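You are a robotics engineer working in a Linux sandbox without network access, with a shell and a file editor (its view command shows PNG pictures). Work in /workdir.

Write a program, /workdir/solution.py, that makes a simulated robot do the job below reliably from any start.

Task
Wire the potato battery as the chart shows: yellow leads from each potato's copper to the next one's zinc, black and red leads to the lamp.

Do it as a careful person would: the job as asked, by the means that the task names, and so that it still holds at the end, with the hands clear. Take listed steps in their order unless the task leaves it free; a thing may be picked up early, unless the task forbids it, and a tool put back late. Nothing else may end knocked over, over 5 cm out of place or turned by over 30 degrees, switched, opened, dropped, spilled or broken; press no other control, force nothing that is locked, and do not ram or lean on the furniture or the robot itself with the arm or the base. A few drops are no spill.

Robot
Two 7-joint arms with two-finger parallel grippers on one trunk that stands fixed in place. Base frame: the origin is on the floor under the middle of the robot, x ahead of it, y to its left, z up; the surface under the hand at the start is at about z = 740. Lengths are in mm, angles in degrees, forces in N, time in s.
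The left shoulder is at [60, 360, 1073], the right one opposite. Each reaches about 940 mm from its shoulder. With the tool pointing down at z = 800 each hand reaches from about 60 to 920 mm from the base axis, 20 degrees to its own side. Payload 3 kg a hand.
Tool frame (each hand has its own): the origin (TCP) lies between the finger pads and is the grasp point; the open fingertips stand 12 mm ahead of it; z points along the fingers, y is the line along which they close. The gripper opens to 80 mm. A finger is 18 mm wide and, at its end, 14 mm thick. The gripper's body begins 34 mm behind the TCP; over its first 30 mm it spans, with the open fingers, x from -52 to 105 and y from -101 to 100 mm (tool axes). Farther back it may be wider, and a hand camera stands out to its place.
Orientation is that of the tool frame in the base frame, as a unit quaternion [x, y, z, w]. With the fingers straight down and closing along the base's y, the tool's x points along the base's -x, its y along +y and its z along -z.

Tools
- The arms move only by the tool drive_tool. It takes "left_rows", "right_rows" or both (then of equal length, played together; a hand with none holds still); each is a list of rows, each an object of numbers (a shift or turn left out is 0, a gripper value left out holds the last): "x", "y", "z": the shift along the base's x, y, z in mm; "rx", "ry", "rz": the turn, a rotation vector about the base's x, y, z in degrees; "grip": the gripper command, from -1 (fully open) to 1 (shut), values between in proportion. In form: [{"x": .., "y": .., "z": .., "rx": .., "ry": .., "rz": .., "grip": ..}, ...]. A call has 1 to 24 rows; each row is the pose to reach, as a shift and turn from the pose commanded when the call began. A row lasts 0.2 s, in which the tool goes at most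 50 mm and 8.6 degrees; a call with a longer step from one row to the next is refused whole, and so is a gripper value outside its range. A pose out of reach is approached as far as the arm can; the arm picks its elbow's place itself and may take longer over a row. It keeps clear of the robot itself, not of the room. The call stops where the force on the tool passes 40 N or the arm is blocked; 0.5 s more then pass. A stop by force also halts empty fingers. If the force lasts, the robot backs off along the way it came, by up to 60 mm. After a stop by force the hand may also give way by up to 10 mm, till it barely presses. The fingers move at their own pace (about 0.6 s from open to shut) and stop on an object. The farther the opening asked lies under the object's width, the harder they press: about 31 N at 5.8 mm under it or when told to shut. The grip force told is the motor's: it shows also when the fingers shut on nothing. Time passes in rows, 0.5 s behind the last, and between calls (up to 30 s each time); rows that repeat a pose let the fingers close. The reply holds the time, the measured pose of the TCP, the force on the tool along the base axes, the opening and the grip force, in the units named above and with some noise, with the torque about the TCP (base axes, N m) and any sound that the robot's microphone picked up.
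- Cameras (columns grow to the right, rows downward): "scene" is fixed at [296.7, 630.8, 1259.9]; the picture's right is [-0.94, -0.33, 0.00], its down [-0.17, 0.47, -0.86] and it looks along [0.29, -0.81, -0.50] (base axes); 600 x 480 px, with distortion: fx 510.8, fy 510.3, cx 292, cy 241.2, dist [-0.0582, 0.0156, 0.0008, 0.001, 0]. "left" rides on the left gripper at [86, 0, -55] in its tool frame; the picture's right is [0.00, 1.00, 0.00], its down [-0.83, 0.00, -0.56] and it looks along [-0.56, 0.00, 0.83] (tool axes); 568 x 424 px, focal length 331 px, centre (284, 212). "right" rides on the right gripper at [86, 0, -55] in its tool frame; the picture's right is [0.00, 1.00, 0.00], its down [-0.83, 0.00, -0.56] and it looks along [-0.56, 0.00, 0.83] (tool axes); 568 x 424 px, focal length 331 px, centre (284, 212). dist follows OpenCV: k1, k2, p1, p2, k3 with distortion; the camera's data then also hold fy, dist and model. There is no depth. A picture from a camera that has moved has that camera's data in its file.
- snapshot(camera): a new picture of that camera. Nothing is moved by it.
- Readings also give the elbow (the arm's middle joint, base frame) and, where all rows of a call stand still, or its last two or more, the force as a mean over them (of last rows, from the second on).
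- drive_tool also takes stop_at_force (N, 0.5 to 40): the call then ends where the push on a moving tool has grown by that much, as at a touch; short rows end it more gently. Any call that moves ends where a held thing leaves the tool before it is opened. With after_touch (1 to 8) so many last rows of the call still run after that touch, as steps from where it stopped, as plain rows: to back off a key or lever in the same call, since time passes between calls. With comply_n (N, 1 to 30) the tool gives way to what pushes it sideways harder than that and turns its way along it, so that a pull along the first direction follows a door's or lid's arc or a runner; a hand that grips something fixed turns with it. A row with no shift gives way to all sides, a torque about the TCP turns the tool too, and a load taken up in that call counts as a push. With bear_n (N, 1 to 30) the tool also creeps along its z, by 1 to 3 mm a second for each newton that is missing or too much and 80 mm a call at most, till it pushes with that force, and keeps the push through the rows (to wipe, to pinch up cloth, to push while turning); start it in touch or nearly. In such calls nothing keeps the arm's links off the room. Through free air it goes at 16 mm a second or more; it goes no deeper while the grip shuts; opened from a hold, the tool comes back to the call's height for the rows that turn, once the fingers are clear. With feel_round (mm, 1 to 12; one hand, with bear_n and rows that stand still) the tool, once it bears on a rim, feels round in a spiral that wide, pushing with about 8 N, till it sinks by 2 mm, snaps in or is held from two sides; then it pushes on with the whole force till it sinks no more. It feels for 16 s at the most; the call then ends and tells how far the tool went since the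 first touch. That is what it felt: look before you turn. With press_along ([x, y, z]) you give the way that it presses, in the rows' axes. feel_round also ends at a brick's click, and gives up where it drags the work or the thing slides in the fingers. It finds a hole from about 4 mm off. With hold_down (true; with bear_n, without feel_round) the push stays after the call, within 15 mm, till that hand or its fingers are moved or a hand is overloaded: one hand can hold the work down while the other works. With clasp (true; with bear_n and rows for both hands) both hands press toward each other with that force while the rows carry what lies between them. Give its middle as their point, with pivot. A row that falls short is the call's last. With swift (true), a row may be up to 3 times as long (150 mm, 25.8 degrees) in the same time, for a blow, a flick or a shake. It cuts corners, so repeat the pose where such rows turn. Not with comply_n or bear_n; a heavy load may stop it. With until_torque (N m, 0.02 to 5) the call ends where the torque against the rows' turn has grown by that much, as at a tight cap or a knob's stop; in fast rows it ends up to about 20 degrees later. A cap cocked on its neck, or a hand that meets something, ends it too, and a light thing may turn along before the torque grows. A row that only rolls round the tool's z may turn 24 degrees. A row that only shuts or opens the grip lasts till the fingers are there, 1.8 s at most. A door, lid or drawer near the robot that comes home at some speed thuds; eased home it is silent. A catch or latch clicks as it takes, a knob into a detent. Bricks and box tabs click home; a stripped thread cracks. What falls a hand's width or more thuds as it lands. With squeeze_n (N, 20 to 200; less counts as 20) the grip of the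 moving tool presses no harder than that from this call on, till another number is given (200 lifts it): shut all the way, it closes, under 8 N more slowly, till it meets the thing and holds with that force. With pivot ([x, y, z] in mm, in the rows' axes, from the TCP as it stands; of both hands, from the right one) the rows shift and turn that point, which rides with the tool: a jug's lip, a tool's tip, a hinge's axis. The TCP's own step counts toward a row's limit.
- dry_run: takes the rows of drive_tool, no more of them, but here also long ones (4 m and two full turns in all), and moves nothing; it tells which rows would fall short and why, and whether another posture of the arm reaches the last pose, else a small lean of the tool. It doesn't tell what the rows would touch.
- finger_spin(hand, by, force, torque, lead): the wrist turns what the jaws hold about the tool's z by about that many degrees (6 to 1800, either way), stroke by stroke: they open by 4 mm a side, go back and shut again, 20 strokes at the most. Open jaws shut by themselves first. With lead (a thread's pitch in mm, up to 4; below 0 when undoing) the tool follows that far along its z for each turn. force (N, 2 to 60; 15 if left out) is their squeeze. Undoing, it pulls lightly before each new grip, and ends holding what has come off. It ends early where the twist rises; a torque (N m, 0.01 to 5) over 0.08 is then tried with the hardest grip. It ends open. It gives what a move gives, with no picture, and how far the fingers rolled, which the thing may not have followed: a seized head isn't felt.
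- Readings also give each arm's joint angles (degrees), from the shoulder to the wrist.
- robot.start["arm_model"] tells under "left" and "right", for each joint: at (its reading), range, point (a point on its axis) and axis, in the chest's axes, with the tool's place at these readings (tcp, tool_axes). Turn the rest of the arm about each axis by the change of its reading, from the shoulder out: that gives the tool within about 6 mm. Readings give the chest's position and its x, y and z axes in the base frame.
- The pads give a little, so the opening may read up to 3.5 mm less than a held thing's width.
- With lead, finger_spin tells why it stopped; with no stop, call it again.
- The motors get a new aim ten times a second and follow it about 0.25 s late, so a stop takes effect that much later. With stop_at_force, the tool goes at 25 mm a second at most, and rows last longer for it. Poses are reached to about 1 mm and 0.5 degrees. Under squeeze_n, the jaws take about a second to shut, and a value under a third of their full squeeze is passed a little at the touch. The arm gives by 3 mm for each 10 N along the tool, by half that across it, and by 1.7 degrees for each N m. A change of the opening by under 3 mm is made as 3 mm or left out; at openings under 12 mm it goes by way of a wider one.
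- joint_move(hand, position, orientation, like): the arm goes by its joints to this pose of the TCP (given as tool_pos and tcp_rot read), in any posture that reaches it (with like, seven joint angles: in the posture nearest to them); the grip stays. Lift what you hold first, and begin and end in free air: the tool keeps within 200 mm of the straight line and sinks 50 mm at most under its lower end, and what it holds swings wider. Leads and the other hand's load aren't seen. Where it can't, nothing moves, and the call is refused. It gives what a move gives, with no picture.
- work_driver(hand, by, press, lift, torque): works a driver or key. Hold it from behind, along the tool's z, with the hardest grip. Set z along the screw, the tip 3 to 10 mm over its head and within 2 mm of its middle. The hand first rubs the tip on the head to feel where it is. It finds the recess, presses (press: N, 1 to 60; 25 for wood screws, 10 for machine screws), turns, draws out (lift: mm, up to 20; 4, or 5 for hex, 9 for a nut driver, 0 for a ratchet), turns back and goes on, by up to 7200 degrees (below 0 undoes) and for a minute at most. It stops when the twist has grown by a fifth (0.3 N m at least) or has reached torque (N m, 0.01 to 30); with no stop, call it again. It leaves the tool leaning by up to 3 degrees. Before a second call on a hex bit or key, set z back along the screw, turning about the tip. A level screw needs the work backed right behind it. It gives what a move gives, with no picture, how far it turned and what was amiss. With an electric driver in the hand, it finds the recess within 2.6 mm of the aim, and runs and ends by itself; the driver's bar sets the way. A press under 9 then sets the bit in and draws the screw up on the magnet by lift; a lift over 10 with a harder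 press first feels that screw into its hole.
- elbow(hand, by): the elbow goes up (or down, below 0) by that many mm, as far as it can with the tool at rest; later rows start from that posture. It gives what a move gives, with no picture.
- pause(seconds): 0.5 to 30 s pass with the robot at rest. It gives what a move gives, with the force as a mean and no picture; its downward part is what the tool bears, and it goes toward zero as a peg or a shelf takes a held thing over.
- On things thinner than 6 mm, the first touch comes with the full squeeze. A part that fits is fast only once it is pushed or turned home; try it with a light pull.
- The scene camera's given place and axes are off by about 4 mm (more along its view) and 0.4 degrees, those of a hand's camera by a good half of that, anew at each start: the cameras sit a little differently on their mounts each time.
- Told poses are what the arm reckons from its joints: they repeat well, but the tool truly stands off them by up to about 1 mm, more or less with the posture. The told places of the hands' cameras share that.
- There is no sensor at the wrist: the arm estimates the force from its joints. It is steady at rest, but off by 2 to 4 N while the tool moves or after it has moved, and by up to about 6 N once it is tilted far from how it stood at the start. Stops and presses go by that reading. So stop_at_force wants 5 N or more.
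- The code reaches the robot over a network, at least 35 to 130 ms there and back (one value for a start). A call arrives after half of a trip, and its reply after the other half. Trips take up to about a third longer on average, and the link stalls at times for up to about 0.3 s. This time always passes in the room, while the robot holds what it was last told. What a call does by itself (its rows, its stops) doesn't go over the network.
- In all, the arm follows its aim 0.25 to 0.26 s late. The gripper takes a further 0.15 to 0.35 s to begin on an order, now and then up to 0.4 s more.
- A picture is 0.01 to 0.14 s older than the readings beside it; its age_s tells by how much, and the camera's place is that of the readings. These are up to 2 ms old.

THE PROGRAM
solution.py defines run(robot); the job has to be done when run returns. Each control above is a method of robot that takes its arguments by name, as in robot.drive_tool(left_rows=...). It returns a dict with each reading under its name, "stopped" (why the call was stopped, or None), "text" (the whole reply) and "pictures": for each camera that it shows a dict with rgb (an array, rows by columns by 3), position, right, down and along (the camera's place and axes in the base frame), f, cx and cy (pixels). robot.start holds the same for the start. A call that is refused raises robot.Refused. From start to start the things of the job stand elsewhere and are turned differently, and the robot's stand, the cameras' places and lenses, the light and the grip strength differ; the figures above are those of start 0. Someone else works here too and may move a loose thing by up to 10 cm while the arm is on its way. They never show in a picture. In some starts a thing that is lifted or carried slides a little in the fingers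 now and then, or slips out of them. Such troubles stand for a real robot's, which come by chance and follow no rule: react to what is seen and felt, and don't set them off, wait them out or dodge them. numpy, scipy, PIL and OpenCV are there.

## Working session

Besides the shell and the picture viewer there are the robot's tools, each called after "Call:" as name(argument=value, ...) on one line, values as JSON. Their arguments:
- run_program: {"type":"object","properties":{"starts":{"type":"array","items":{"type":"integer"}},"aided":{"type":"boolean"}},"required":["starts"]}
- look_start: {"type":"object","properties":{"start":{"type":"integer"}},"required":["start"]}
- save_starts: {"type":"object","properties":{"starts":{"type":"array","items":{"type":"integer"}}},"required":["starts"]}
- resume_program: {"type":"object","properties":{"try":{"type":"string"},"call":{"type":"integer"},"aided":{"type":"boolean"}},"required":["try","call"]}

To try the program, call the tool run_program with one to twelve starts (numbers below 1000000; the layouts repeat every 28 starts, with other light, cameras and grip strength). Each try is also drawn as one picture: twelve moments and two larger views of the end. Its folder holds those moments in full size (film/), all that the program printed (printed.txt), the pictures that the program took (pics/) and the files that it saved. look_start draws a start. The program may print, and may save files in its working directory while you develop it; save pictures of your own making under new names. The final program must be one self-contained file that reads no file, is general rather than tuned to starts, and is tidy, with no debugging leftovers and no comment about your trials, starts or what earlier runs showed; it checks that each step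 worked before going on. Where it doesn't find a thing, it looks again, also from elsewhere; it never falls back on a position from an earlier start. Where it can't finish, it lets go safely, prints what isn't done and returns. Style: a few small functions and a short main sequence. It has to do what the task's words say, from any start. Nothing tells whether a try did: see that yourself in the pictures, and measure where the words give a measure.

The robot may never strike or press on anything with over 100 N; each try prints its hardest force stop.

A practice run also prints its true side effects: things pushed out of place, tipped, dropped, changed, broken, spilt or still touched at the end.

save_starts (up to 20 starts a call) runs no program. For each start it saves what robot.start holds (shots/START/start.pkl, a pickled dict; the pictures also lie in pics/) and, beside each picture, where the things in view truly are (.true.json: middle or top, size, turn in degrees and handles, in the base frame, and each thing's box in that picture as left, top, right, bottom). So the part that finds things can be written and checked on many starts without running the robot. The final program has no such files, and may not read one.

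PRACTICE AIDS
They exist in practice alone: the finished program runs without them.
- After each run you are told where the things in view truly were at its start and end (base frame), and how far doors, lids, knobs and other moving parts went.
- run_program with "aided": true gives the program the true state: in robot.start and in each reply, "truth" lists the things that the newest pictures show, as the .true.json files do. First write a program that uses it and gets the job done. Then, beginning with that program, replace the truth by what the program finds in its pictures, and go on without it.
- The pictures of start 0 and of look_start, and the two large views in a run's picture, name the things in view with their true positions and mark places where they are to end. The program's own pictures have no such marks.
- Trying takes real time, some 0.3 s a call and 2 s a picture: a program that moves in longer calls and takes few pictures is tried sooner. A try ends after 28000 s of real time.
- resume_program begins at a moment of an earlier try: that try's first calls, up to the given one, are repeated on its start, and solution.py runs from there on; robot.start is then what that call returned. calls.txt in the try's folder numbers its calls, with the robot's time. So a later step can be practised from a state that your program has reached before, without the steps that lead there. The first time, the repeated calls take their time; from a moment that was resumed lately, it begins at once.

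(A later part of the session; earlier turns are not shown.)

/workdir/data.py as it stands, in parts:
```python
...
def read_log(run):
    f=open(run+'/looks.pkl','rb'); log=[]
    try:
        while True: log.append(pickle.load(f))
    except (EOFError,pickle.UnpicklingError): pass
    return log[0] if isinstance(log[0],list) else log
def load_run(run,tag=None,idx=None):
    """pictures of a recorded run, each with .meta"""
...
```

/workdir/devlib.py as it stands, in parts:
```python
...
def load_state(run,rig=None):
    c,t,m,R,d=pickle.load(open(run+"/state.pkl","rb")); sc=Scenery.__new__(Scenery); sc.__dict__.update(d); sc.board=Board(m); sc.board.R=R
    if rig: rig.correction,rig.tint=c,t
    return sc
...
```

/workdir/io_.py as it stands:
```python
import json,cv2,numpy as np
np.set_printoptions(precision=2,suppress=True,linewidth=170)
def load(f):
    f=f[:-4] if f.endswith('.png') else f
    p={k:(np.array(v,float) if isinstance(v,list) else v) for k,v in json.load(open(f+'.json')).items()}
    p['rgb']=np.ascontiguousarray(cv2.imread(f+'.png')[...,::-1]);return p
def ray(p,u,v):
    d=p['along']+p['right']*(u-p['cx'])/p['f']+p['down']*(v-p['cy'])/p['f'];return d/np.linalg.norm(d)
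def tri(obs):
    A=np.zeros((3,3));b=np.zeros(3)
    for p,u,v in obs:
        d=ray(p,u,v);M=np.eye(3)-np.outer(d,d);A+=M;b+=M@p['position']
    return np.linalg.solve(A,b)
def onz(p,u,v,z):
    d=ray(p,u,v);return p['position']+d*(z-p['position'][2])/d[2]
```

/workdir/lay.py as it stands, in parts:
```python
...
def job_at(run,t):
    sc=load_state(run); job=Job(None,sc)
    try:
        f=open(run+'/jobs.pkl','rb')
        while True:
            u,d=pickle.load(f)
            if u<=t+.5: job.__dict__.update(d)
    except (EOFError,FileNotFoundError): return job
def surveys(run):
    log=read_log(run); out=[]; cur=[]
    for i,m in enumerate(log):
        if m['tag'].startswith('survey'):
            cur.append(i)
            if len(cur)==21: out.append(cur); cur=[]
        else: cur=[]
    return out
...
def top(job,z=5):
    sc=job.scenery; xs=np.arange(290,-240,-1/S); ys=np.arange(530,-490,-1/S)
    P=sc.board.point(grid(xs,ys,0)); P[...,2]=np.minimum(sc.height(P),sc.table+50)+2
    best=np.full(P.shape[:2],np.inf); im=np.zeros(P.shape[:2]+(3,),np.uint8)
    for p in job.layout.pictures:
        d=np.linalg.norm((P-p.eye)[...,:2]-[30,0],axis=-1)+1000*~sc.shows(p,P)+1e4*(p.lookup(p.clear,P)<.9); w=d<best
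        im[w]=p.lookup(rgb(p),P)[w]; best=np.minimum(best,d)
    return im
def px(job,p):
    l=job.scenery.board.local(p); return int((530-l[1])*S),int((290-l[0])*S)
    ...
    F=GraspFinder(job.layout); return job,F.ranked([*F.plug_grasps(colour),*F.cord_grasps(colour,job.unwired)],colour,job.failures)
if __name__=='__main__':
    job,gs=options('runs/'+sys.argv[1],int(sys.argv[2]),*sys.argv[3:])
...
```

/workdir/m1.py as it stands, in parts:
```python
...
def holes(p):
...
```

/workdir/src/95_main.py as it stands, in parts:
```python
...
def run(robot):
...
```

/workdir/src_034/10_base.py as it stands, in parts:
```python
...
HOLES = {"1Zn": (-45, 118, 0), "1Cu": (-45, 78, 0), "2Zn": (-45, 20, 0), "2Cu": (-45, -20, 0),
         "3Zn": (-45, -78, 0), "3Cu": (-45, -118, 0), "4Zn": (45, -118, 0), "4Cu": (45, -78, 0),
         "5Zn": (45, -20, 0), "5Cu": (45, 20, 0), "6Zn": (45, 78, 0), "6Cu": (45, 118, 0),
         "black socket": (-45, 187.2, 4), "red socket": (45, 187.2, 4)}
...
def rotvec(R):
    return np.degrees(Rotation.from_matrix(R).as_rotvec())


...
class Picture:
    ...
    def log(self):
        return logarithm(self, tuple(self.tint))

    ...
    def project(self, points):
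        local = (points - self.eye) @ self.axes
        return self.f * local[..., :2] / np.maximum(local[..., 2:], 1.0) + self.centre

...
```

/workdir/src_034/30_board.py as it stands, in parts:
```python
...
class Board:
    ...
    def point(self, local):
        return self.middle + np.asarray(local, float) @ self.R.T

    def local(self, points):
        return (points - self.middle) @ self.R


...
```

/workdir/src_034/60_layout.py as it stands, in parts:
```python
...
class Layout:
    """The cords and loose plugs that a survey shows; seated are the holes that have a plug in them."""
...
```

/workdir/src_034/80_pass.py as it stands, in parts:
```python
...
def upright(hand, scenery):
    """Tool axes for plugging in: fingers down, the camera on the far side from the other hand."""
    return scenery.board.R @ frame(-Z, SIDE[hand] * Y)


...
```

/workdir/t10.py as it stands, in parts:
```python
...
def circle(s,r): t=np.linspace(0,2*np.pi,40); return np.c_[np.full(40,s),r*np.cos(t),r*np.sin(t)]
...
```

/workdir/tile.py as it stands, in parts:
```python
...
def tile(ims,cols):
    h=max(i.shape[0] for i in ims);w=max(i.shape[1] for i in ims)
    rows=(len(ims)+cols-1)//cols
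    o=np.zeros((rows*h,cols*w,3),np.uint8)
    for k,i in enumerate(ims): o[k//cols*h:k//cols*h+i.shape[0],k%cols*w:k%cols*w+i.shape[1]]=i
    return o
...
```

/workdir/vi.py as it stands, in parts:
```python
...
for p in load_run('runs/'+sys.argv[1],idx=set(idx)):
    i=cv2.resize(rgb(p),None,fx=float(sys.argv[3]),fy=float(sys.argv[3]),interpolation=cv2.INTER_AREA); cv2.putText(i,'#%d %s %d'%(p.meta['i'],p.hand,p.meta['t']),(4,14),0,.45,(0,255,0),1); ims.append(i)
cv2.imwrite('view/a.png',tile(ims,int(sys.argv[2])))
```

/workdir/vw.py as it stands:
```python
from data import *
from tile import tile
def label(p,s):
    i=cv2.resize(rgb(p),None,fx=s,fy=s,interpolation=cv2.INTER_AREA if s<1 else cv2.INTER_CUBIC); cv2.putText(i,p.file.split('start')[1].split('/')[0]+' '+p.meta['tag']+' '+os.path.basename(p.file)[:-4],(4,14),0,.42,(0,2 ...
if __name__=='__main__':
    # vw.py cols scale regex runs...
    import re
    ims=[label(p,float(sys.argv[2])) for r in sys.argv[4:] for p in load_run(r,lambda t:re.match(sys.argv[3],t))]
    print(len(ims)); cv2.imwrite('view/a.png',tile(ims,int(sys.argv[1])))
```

View /workdir/view/a.png

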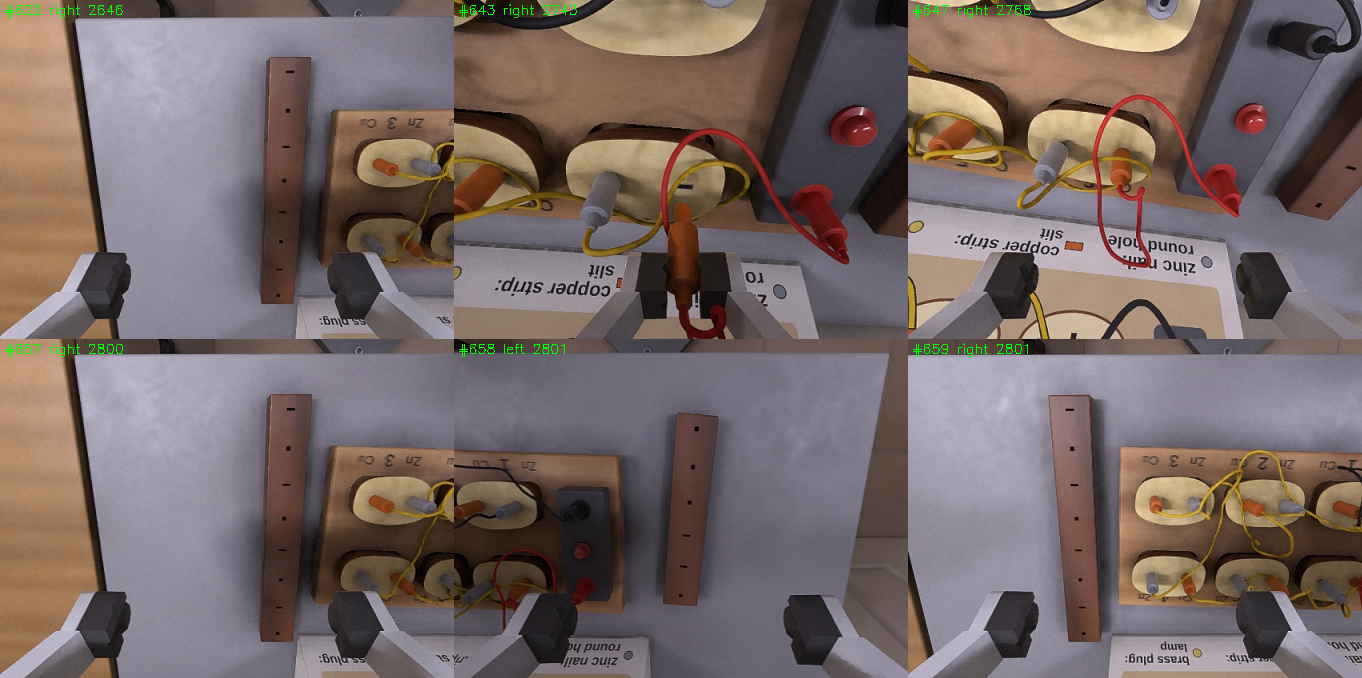

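```bash
cd /workdir && cat > t60.py <<'EOF'
from lay import *
# t60.py run i j ...: top views of the board region with holes marked
def board_view(run,i):
    idx=[s for s in surveys(run) if s[0]<=i][-1]
    pics=load_run(run,idx=set(idx)); job=job_at(run,pics[0].meta['t'])
    L=Layout.__new__(Layout); L.pictures,L.scenery=pics,job.scenery; job.layout=L
    im=top(job)
    for h in job.holes.values(): cv2.circle(im,px(job,h),3,(0,255,0),1)
    im=im[170:720,400:1130].copy(); cv2.putText(im,'%s #%d'%(run[-8:],idx[-1]),(4,16),0,.6,(0,255,0),2); return im
if __name__=='__main__':
    ims=[]; run=None
    for a in sys.argv[1:]:
        if 'start' in a: run='runs/'+a
        else: ims.append(board_view(run,int(a)))
    cv2.imwrite('view/a.png',tile(ims,2))
EOF
python t60.py 034_start140 633 668 034_start147 167 191
```

```text
(no output)
```

View /workdir/view/a.png

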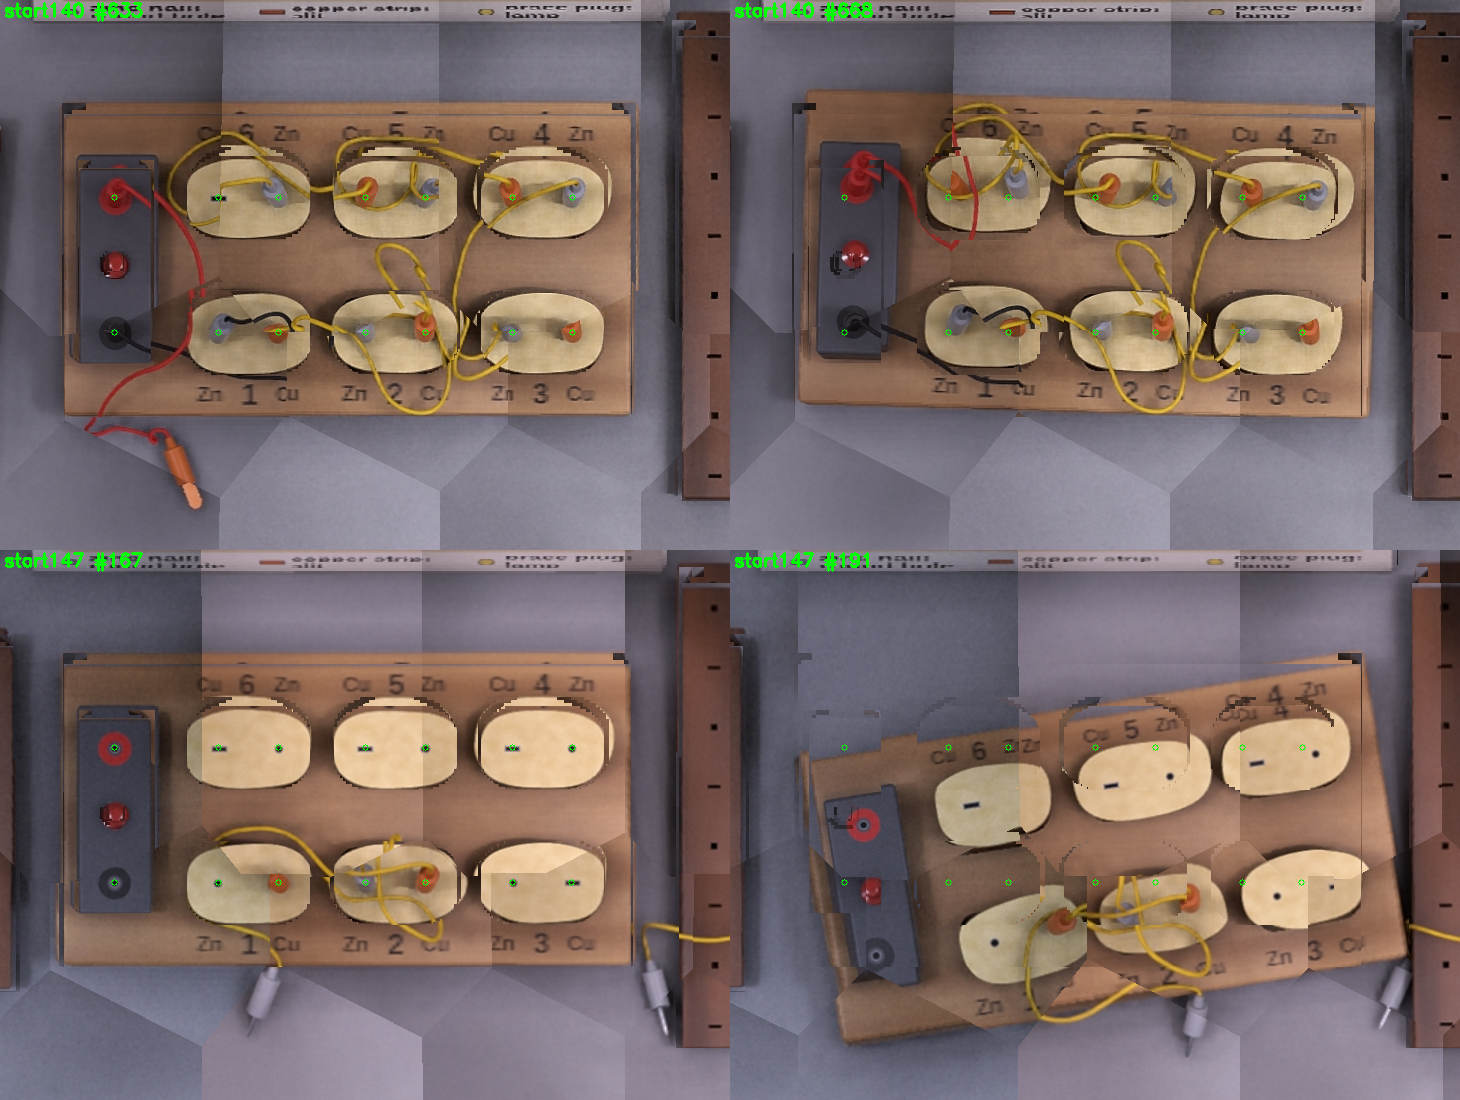

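```bash
cd /workdir && cat > t61.py <<'EOF'
from lay import *
# t61.py run cols scale idx...: pictures with the holes marked
run='runs/'+sys.argv[1]; sc=load_state(run); ims=[]
idx=[k for a in sys.argv[4:] for k in (range(int(a.split('-')[0]),int(a.split('-')[1])+1) if '-' in a else [int(a)])]
for p in load_run(run,idx=set(idx)):
    im=rgb(p).copy()
    for h in list(HOLES.values())+[(0,187,12)]:
        u=p.project(sc.board.point(h)); cv2.circle(im,(int(round(u[0])),int(round(u[1]))),3,(0,255,0),1)
    im=cv2.resize(im,None,fx=float(sys.argv[3]),fy=float(sys.argv[3]),interpolation=cv2.INTER_AREA); cv2.putText(im,'#%d %s %d'%(p.meta['i'],p.hand,p.meta['t']),(4,14),0,.45,(0,255,0),1); ims.append(im)
cv2.imwrite('view/a.png',tile(ims,int(sys.argv[2])))
EOF
python t61.py 034_start140 2 1 646 647 650 652; sed -n 2040,2072p runs/034_start140/calls.txt | tr '\n' ';'
```

```text
2040 2751.3 s drive_tool;2041 2752.3 s drive_tool;2042 2753.2 s drive_tool;2043 2754.2 s drive_tool;2044 2755.2 s drive_tool;2045 2756.1 s drive_tool;2046 2757.1 s drive_tool;2047 2758.1 s drive_tool;2048 2759.0 s drive_tool;2049 2760.0 s drive_tool;2050 2761.0 s drive_tool;2051 2761.9 s drive_tool;2052 2763.5 s drive_tool;2053 2765.4 s drive_tool;2054 2766.8 s drive_tool;2055 2768.2 s drive_tool;2056 2768.2 s snapshot;2057 2769.2 s drive_tool;2058 2770.6 s drive_tool;2059 2771.7 s drive_tool;2060 2772.5 s drive_tool;2061 2773.3 s drive_tool;2062 2775.5 s drive_tool;2063 2780.1 s joint_move;2064 2780.9 s drive_tool;2065 2782.1 s drive_tool;2066 2783.2 s drive_tool;2067 2787.3 s drive_tool;2068 2789.2 s joint_move;2069 2792.0 s drive_tool;2070 2792.0 s snapshot;2071 2792.1 s snapshot;2072 2794.2 s drive_tool;
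```

View /workdir/view/a.png

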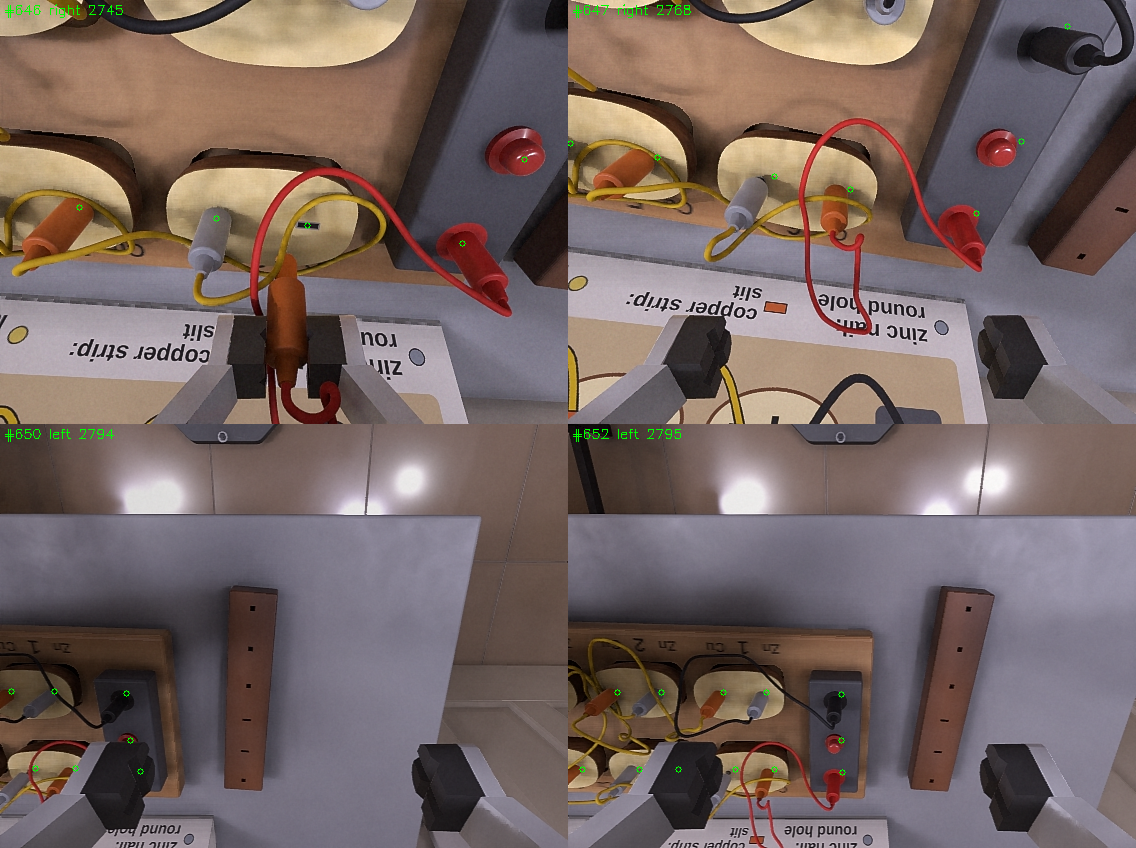

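```bash
cd /workdir && python - <<'EOF'
from lay import *
run='runs/034_start140'; log=read_log(run); sc=load_state(run)
for i in (643,644,645,646,647):
    m=log[i]; p,R=m['poses']['right']; print(i,m['t'],sc.board.local(p),rotvec(R@upright('right',sc).T),sc.board.local(m['poses']['left'][0]))
EOF
cat data.py | head -40
```

```text
643 2743.9 [ 45.87 117.91  57.74] [  0.44  -0.09 -84.33] [ 45.95 552.81 253.54]
644 2743.9 [ 45.87 117.91  57.74] [  0.44  -0.09 -84.33] [ 45.95 552.81 253.54]
645 2745.1 [ 44.98 128.11  63.84] [  0.44  -0.09 -84.33] [ 45.85 553.01 253.54]
646 2745.9 [ 46.56 108.71  63.54] [  0.53   0.   -84.22] [ 45.85 553.21 253.54]
647 2768.2 [ 45.97 119.41  97.24] [ -0.18   0.7  -79.15] [ 45.45 552.81 253.14]
from devlib import *
from io_ import load
import os
def load_survey(run):
    f=run+'/cal.pkl'
    pics=[Picture(load(f),'left' if 'left' in f else 'right',80,np.zeros(6),USUAL_TINT) for f in sorted(glob.glob(run+'/pics/*.png')) if '000_' not in f and 'scene' not in f]
    if not os.path.exists(f):
        b,c=calibrate(pics,rough_board(pics[:2])); pickle.dump((b.middle,rotvec(b.R)[2],c),open(f,'wb'))
    m,y,c=pickle.load(open(f,'rb')); b=Board(m,y)
    for p in pics: p.correct(c[p.hand])
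    for h in HANDS:
        t=tint_of([p for p in pics if p.hand==h],b)
        for p in pics:
            if p.hand==h: p.balance(t)
    return b,pics
def rgb(p): return np.ascontiguousarray(p.rgb[...,::-1])
RUNS=sorted(glob.glob('/workdir/runs/01[01]_start*'),key=lambda r:int(r.split('start')[1]))
def read_log(run):
    f=open(run+'/looks.pkl','rb'); log=[]
    try:
        while True: log.append(pickle.load(f))
    except (EOFError,pickle.UnpicklingError): pass
    return log[0] if isinstance(log[0],list) else log
def load_run(run,tag=None,idx=None):
    """pictures of a recorded run, each with .meta"""
    log=read_log(run); files=sorted([f for f in glob.glob(run+'/pics/*.png') if not os.path.basename(f).startswith('000_')],key=lambda f:int(os.path.basename(f).split('_')[0]))[-len(log):]
    out=[]; cal=pickle.load(open(run+'/state.pkl','rb')) if os.path.exists(run+'/state.pkl') else None
    for i,(f,m) in enumerate(zip(files,log)):
        m['i']=i
        if idx is not None and i not in idx: continue
        if tag is None or (tag(m['tag']) if callable(tag) else m['tag']==tag):
            p=Picture(load(f),m['hand'],m['poses'][m['hand']],m['width'],cal[0][m['hand']] if cal else m['corr'],cal[1][m['hand']] if cal else m['tint']); p.meta=m; p.file=f; out.append(p)
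    return out
```

```bash
cd /workdir && for s in 140 141 143 144 147 149 150 151 153 155 160 167; do grep "DEV DROP" runs/034_start$s/notes.txt | awk -v s=$s '{printf "%s %s; ", s, $2}'; done; echo; cat > t62.py <<'EOF'
from t60 import *
def drops():
    for r in sorted(glob.glob('runs/034_start*')):
        for l in open(r+'/notes.txt'):
            if 'DEV DROP' in l:
                i=int(l.split()[1][1:]); yield r,[s for s in surveys(r) if s[0]>i][0][-1]
if __name__=='__main__':
    D=list(drops())[int(sys.argv[1]):int(sys.argv[2])]
    cv2.imwrite('view/a.png',tile([cv2.resize(board_view(r,i),None,fx=.68,fy=.68,interpolation=cv2.INTER_AREA) for r,i in D],3))
EOF
python t62.py 0 9
```

```text
140 #274; 140 #516; 141 #139; 141 #626; 143 #266; 144 #193; 144 #334; 147 #144; 149 #252; 149 #447; 150 #193; 150 #332; 150 #464; 151 #199; 153 #185; 155 #168; 155 #474; 160 #176; 160 #515; 167 #268; 
```

View /workdir/view/a.png

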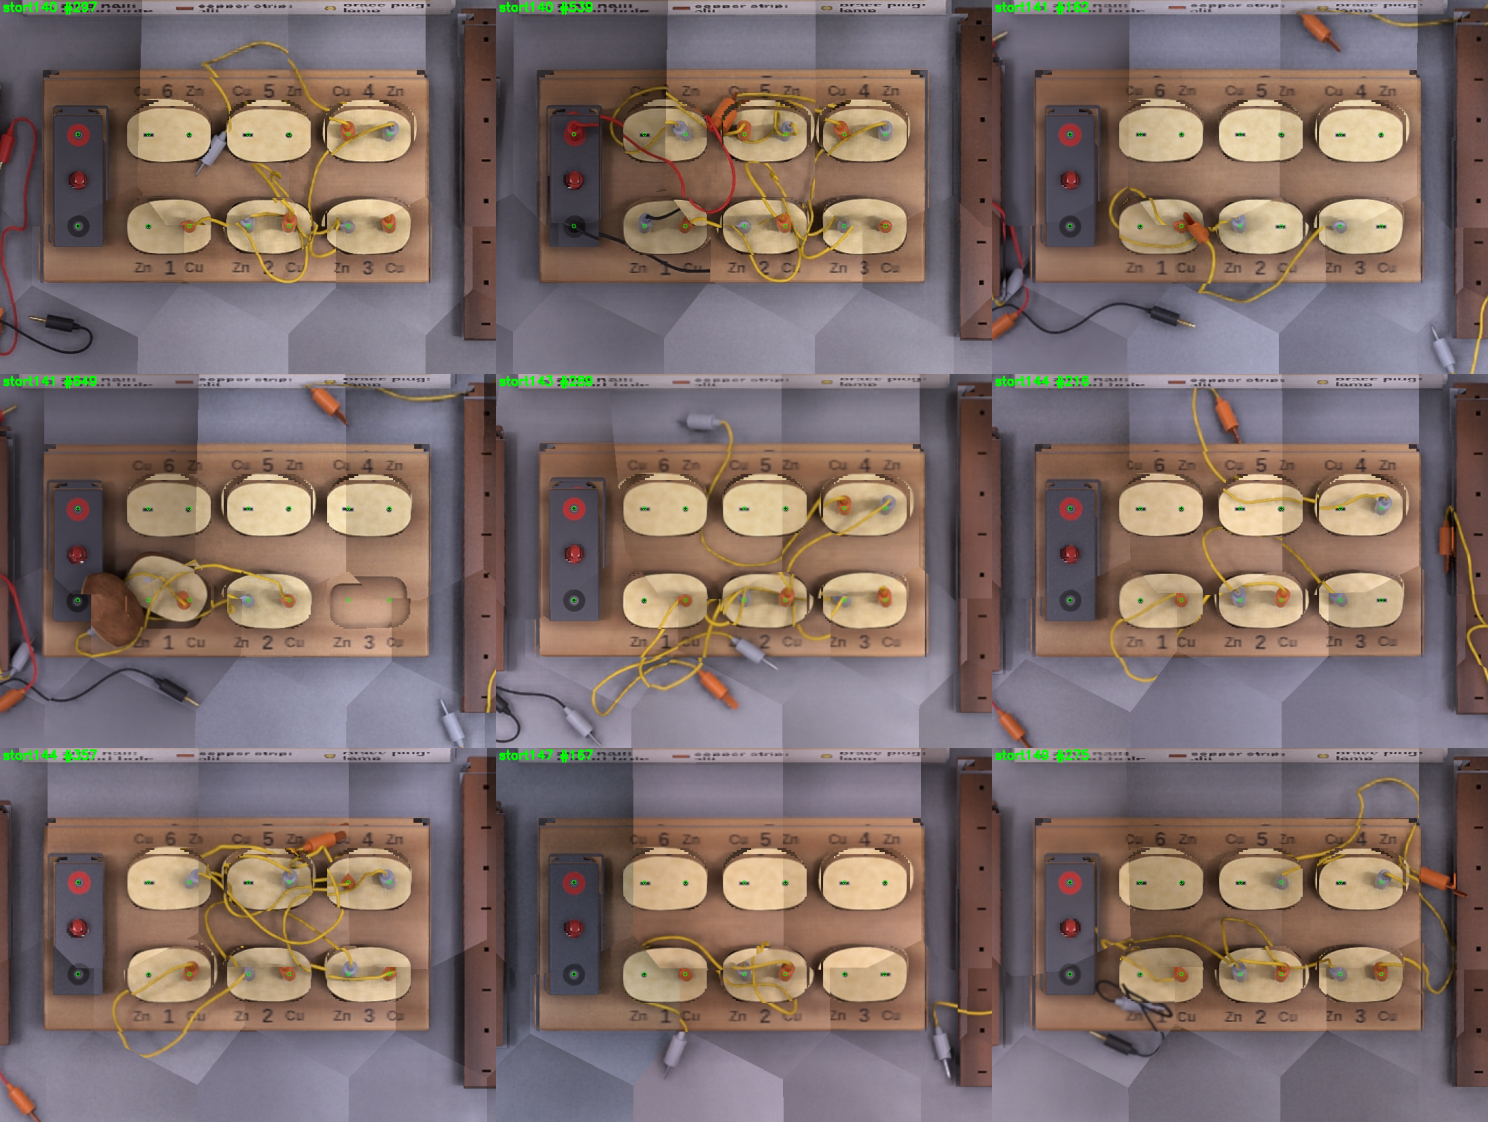

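```bash
cd /workdir && python t60.py 034_start143 53 118 176 342 && sed -n '/^1474/,/^1560/p' runs/034_start143/notes.txt | cut -c1-150 | grep -v stands
```

```text
1474 #342 plain [-29 -37 -0 153 -0 64 -29] [-31 -37 1 153 1 63 -30] [0 -0.2 0.6] [0.7 -0.4 -0.4]
1474 #342 GRASP yellow right ['right'] copper [-117 31 -33] 137.5 o44
1502 #343 closed 12.5 [-1.2 0.6 0.9]
1519 #345 STOP stopped in row 13 (right hand): the force on the tool changed by as mu [-0.7 -0.9 1.4] [1.4 -1.7 -4.7]
1519 #345 lift right t 1519.3 stopped in row 13 (right hand): the forc [594.8, -191.4, 1123.6] F [1.4, -1.7, -4.7] w 12.5 []
1541 #346 SETBACK the lead got caught or slipped as it was lifted
1579 #369 drift [-29 -36 -1 153 -0 63 -29] [-38 -37 7 153 5 63 -34]
1582 #369 plain [-30 -37 0 153 0 64 -30] [-30 -37 1 153 1 63 -30] [0.1 -0.3 0.1] [0.8 0 -0.1]
1582 #369 GRASP yellow right ['right'] None [-126 94 -38] 124.8 o13
1610 #370 closed 0 [-0.4 1.5 0.8]
1621 #372 STOP stopped in row 5 (right hand): the force on the tool changed by as muc [-0.9 -0.3 1.2] [0.2 -2.3 -3.5]
1621 #372 lift right t 1620.8 stopped in row 5 (right hand): the force [584.5, -128.5, 965.2] F [0.2, -2.3, -3.5] w 0 []
1636 #373 SETBACK the lead got caught or slipped as it was lifted
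1675 #396 drift [-29 -37 -0 154 -1 63 -29] [-37 -37 7 153 5 64 -34]
1677 #396 plain [-29 -37 -0 154 -1 63 -29] [-30 -37 1 154 1 63 -30] [0.2 0.4 0.2] [-0.2 0 -0.2]
1677 #396 GRASP yellow right ['right'] copper [-110 45 -41] 140.8 o66
1703 #397 closed 0 [-0.9 1.2 -0.5]
1704 #397 SETBACK the fingers missed their aim (they are 0.0 mm apart)
1749 #420 drift [-29 -37 -0 153 -0 64 -29] [-38 -37 7 153 5 64 -34]
1751 #420 plain [-29 -37 -0 154 -0 63 -29] [-30 -37 1 153 1 64 -30] [-0.1 -0.2 0.2] [-0.1 -0.5 0.3]
1751 #420 GRASP yellow right ['right'] None [-81 78 5] 86.9 o13
1775 #421 closed 0.6 [-1.1 0.9 -0.9]
1787 #423 STOP stopped in row 9 (right hand): the force on the tool changed by as muc [-1.9 -1.6 -0.3] [2.1 -1.1 -5.7]
1787 #423 lift right t 1787.2 stopped in row 9 (right hand): the force [591.3, -144.7, 1043.7] F [2.1, -1.1, -5.7] w 0.6 []
1802 #424 SETBACK the lead got caught or slipped as it was lifted
1844 #447 drift [-30 -36 0 153 -0 64 -30] [-38 -37 8 153 6 64 -34]
1846 #447 plain [-30 -37 0 154 0 63 -29] [-30 -37 0 154 0 63 -30] [0.6 0.2 -0.6] [0.1 0.3 -0.4]
1846 #447 GRASP yellow right ['right'] copper [-89 74 -11] 107.7 o65
1876 #448 closed 0 [-0.8 1.7 -1.5]
1878 #448 SETBACK the fingers missed their aim (they are 0.0 mm apart)
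1921 #471 drift [-29 -37 -1 153 -0 64 -30] [-37 -37 7 154 5 64 -34]
1923 #471 plain [-30 -37 0 154 0 63 -30] [-31 -37 1 153 1 64 -30] [0.5 -0.6 0] [-0.1 -0.1 0.4]
1923 #471 GRASP yellow right ['right'] None [-88 96 52] 99.9 o13
1950 #472 closed 0 [-0.1 1 -1]
1960 #474 STOP stopped in row 8 (right hand): the force on the tool changed by as muc [-1.5 -1.9 -0.9] [0.7 -1.2 -4.4]
1960 #474 lift right t 1960.2 stopped in row 8 (right hand): the force [589.3, -126.9, 1019.3] F [0.7, -1.2, -4.4] w 0 []
1974 #475 SETBACK the lead got caught or slipped as it was lifted
2013 #498 drift [-29 -37 -0 153 0 64 -30] [-38 -37 8 153 5 64 -34]
2015 #498 plain [-29 -37 -0 154 -0 63 -30] [-31 -37 1 153 1 64 -30] [0.1 0.2 0.2] [0.2 0.4 0]
2015 #498 GRASP yellow right ['right'] copper [-93 83 -14] 112.7 o44
2050 #499 STOP stopped in row 1 (right hand): the force on the tool passed its limit  [-1.6 0 -0.3] [-2.1 0.6 -0.5]
2050 #499 SOUND heard: pop
2051 #499 SETBACK the fingers met something
2098 #522 drift [-29 -36 -0 153 -0 64 -29] [-37 -37 7 153 5 64 -34]
2100 #522 plain [-29 -37 -0 154 -0 63 -29] [-31 -37 2 153 1 63 -30] [0.1 -0.3 -0.2] [0.5 -0.6 -0.2]
2100 #522 GRASP yellow right ['right'] None [-99 112 10] 101.7 o21
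2128 #523 closed 0 [-0.9 0.4 -0.3]
2140 #525 STOP stopped in row 9 (right hand): the force on the tool changed by as muc [-0.9 -0.8 0.5] [0.8 -2.7 -4]
2140 #525 lift right t 2140.2 stopped in row 9 (right hand): the force [590.0, -111.5, 1045.9] F [0.8, -2.7, -4.0] w 0 []
2156 #526 SETBACK the lead got caught or slipped as it was lifted
2196 #549 drift [-29 -36 -1 153 -0 64 -29] [-37 -37 7 153 5 64 -34]
2198 #549 plain [-30 -37 0 154 0 63 -30] [-31 -37 1 153 1 64 -30] [-0.2 -0.3 0] [0.2 -0.5 0]
2198 #549 GONE 1Cu
2198 #549 free [-51 93 14] 0.83 yellow -174.1
2198 #549 GRASP yellow left ['left'] None [-38 100 39] 150 o13
2230 #550 closed 0 [-1.1 -2 0.8]
2236 #550 SETBACK the free plug has to be laid down afresh
2251 #552 STOP stopped in row 1 (left hand): the force on the tool changed by as much [-0.6 -1.4 -0.7] [-0.1 -0.3 -0.4]
2296 #573 drift [-29 -37 -0 153 -0 63 -29] [-37 -37 7 153 5 64 -34]
2298 #573 plain [-29 -37 -0 153 -0 63 -30] [-31 -37 1 153 1 63 -30] [0.6 0 -0.4] [0.3 -0.4 -0.2]
2298 #573 free [-180 46 -39] 0.92 yellow -164.2 [-130 30 -1] 0.86 yellow -196.2
2298 #573 GRASP yellow left ['left'] None [-136 29 27] 185.7 o13
2329 #574 closed 0.6 [-2.9 -0.2 -0.2]
2335 #574 SETBACK the free plug has to be laid down afresh
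2347 #576 STOP stopped in row 5 (left hand): the force on the tool changed by as much [0.3 0.9 -3.4] [1.3 0.5 0.7]
2399 #597 drift [-29 -37 -1 153 -1 64 -29] [-37 -37 7 153 4 64 -34]
2401 #597 plain [-30 -37 0 153 0 64 -30] [-30 -37 1 153 0 63 -30] [-0.4 0 0.1] [0.4 0 0.2]
2401 #597 free [-155 73 -41] 1.08 yellow -86.2 [-127 -3 13] 0.87 yellow -171.4
2401 #597 GRASP yellow left ['left'] None [-137 5 39] 187.6 o13
2430 #598 closed 0 [-3.8 -1.8 -0.3]
2436 #598 SETBACK the free plug has to be laid down afresh
2451 #600 STOP stopped in row 1 (left hand): the force on the tool changed by as much [-2.1 -3.1 2.3] [-0.4 -0.2 0.6]
2502 #621 drift [-29 -37 -0 153 -0 63 -29] [-38 -37 7 154 5 64 -34]
2504 #621 plain [-30 -37 1 153 0 63 -30] [-30 -37 1 153 0 64 -30] [0.9 -0.1 -0.5] [0.4 0.6 0.6]
2504 #621 free [-124 53 1] 0.85 yellow -206
2504 #621 GRASP yellow left ['left'] None [-123 54 30] 190.8 o13
2535 #622 closed 1 [-0.9 -0.8 0.1]
2541 #622 SETBACK the free plug has to be laid down afresh
2557 #624 STOP stopped in row 1 (left hand): the force on the tool changed by as much [-1.9 -1.1 1] [-0.6 0.5 0.6]
2604 #645 drift [-30 -37 0 153 0 63 -30] [-38 -37 8 153 5 63 -34]
2606 #645 plain [-30 -37 0 153 0 64 -30] [-30 -37 1 153 1 63 -30] [0.3 0.2 -0.3] [0.7 -0.9 -0.2]
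2606 #645 free [-152 31 -41] 1.02 yellow -154.1 [-134 -40 -7] 1 yellow -207.5
2606 #645 GRASP yellow left ['left'] None [-127 -41 23] 185.3 o13
2635 #646 closed 1 [-1 -1 0]
2642 #646 SETBACK the free plug has to be laid down afresh
2656 #648 STOP stopped in row 2 (left hand): the force on the tool changed by as much [-1.1 -1.6 1] [-0.5 -1 0.7]
2700 #669 drift [-29 -36 -1 153 -0 64 -30] [-37 -37 7 153 5 64 -34]
2703 #669 plain [-30 -37 0 154 0 63 -30] [-31 -37 1 154 1 63 -30] [-0.4 0.3 -0.1] [0 0.1 -0.4]
2703 #669 free [-152 34 -40] 1.01 yellow -153.7 [-137 -34 -7] 1.01 yellow -209.5
2703 #669 GRASP yellow left ['left'] None [-110 -8 10] 183.1 o32
2736 #670 closed 0 [-2.1 -2.3 -0.5]
2743 #670 SETBACK the free plug has to be laid down afresh
2758 #672 STOP stopped in row 2 (left hand): the force on the tool changed by as much [-2.8 -2 1.6] [0.7 -0.6 -0.7]
2802 #693 drift [-29 -37 -0 153 -0 64 -30] [-37 -37 7 153 5 64 -34]
2803 #693 plain [-29 -36 -0 153 -0 64 -30] [-31 -37 1 153 1 64 -30] [0.4 0.8 -0.7] [0.4 0.9 1.1]
2803 #693 free [-144 38 -41] 1.05 yellow -163.4 [-123 -38 -8] 0.92 yellow -221.6
2803 #693 GRASP yellow left ['left'] None [-135 -38 4] 226.8 o21
2834 #694 closed 0 [-2.9 -0.6 0.2]
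2841 #694 SETBACK the free plug has to be laid down afresh
2860 #696 STOP stopped in row 2 (left hand): the force on the tool changed by as much [-0.8 -1 1.6] [0.3 -0.4 0.1]
2905 #717 drift [-29 -37 -0 153 -0 64 -29] [-38 -37 7 153 5 64 -34]
2907 #717 plain [-29 -37 -0 154 -0 63 -29] [-30 -37 1 154 0 63 -30] [0 -0.3 0.2] [0 -0.1 0.1]
2907 #717 free [-150 25 -8] 0.94 yellow -221.3
2907 #717 GRASP yellow left ['left'] None [-139 28 12] 218.3 o13
2936 #718 closed 0 [-2 -2.5 -0.4]
2942 #718 SETBACK the free plug has to be laid down afresh
2957 #720 STOP stopped in row 3 (left hand): the force on the tool changed by as much [-3.1 -2.8 3.5] [1 -0.4 -0.3]
3002 #741 drift [-29 -37 -1 153 -0 63 -29] [-37 -37 7 153 5 64 -34]
3004 #741 plain [-30 -36 0 153 0 64 -30] [-31 -37 1 153 1 64 -30] [0.4 0.4 0.1] [-0.1 0.4 -0.4]
3004 #741 free [-159 42 -6] 0.95 yellow -232.4
3004 #741 GRASP yellow left ['left'] copper [-159 42 -6] 240 o21
3033 #742 closed 12.8 [-3.6 0 7.9]
3041 #742 SETBACK the free plug has to be laid down afresh
3056 #744 STOP stopped in row 3 (left hand): the force on the tool changed by as much [-2.5 -0.8 0.6] [-0.8 0.4 -0.9]
3100 #765 drift [-29 -37 -0 154 -0 63 -29] [-38 -37 7 153 5 64 -34]
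3102 #765 plain [-29 -37 -1 154 -0 63 -30] [-30 -37 0 154 0 63 -30] [0.1 0.6 -0.7] [0.2 0.6 0.3]
3102 #765 free [-121 65 -41] 1.05 yellow -141.3 [-153 -33 -8] 0.93 yellow -228.2
3102 #765 GRASP yellow left ['left'] None [-141 -23 5] 201.8 o21
3133 #766 closed 0 [-2.5 -2.3 2.4]
3140 #766 SETBACK the free plug has to be laid down afresh
3155 #768 STOP stopped in row 4 (left hand): the force on the tool changed by as much [-2.4 -1.3 0.6] [-1 -0.5 -1.1]
3201 #789 drift [-29 -37 -1 154 -0 63 -29] [-38 -37 7 153 5 64 -34]
3203 #789 plain [-30 -37 0 154 0 63 -30] [-30 -37 1 153 1 63 -30] [0.7 0.7 0.2] [0.8 -0.1 -0.3]
3203 #789 free [-121 65 -41] 1.06 yellow -170.4 [-148 -34 -8] 0.96 yellow -224.5
3203 #789 GRASP yellow left ['left'] None [-126 -25 -1] 258.2 o32
3233 #790 closed 0 [-2 0.3 -0.8]
3241 #790 SETBACK the free plug has to be laid down afresh
3257 #792 STOP stopped in row 4 (left hand): the force on the tool changed by as much [-0.8 -0.5 1.6] [-0.6 -0.1 -2.3]
3301 #813 drift [-29 -37 -0 153 -0 64 -29] [-38 -37 7 153 5 64 -34]
3304 #813 plain [-29 -37 -0 153 -0 64 -29] [-30 -37 1 153 0 63 -30] [0.1 0.2 0.1] [0.4 -0.7 -0.2]
3304 #813 free [-122 66 -41] 0.99 yellow -193.9 [-159 -4 -8] 0.93 yellow -222.2
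3304 #813 GRASP yellow left ['left'] None [-159 1 18] 185 o13
3332 #814 closed 3.8 [-2 -2 0.1]
3339 #814 SETBACK the free plug has to be laid down afresh
3354 #816 STOP stopped in row 1 (left hand): the force on the tool changed by as much [-3.1 -0.8 -0.4] [-1.6 -0.2 -0.7]
3404 #837 drift [-29 -37 -0 154 -0 63 -29] [-38 -37 8 153 5 64 -34]
3406 #837 plain [-29 -37 -0 154 -0 63 -29] [-30 -37 1 153 1 64 -30] [0.3 0.4 0.1] [0.4 -0.4 -0.2]
3406 #837 free [-122 66 -41] 1.01 yellow -124 [-159 -34 -12] 0.92 yellow -198.2
3406 #837 GRASP yellow left ['left'] None [-163 -36 20] 191.3 o13
3435 #838 closed 0 [-1.6 -0.4 -0.8]
3442 #838 SETBACK the free plug has to be laid down afresh
3456 #840 STOP stopped in row 1 (left hand): the force on the tool changed by as much [-4.8 -2.3 0.1] [-0.4 -0.8 -1]
3504 #861 drift [-29 -37 -1 154 -0 63 -29] [-38 -38 8 154 5 64 -34]
3505 #861 plain [-29 -37 -0 154 -0 63 -29] [-31 -37 2 154 1 63 -30] [0.6 -0.3 -0.3] [0.2 0.2 0.8]
3505 #861 free [-121 65 -41] 1.07 yellow -146.6 [-168 -15 -8] 1.03 yellow -204.5
3505 #861 GRASP yellow left ['left'] copper [-168 -15 -8] 240 o21
3533 #862 closed 12.8 [-2.5 0.2 -1.2]
3541 #862 SETBACK the free plug has to be laid down afresh
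3557 #864 STOP stopped in row 3 (left hand): the force on the tool changed by as much [-1.4 -0.3 -0.6] [-0.9 0.2 -2.6]
3573 #864 SOUND heard: pop, pop, pop
3574 #864 END 7
```

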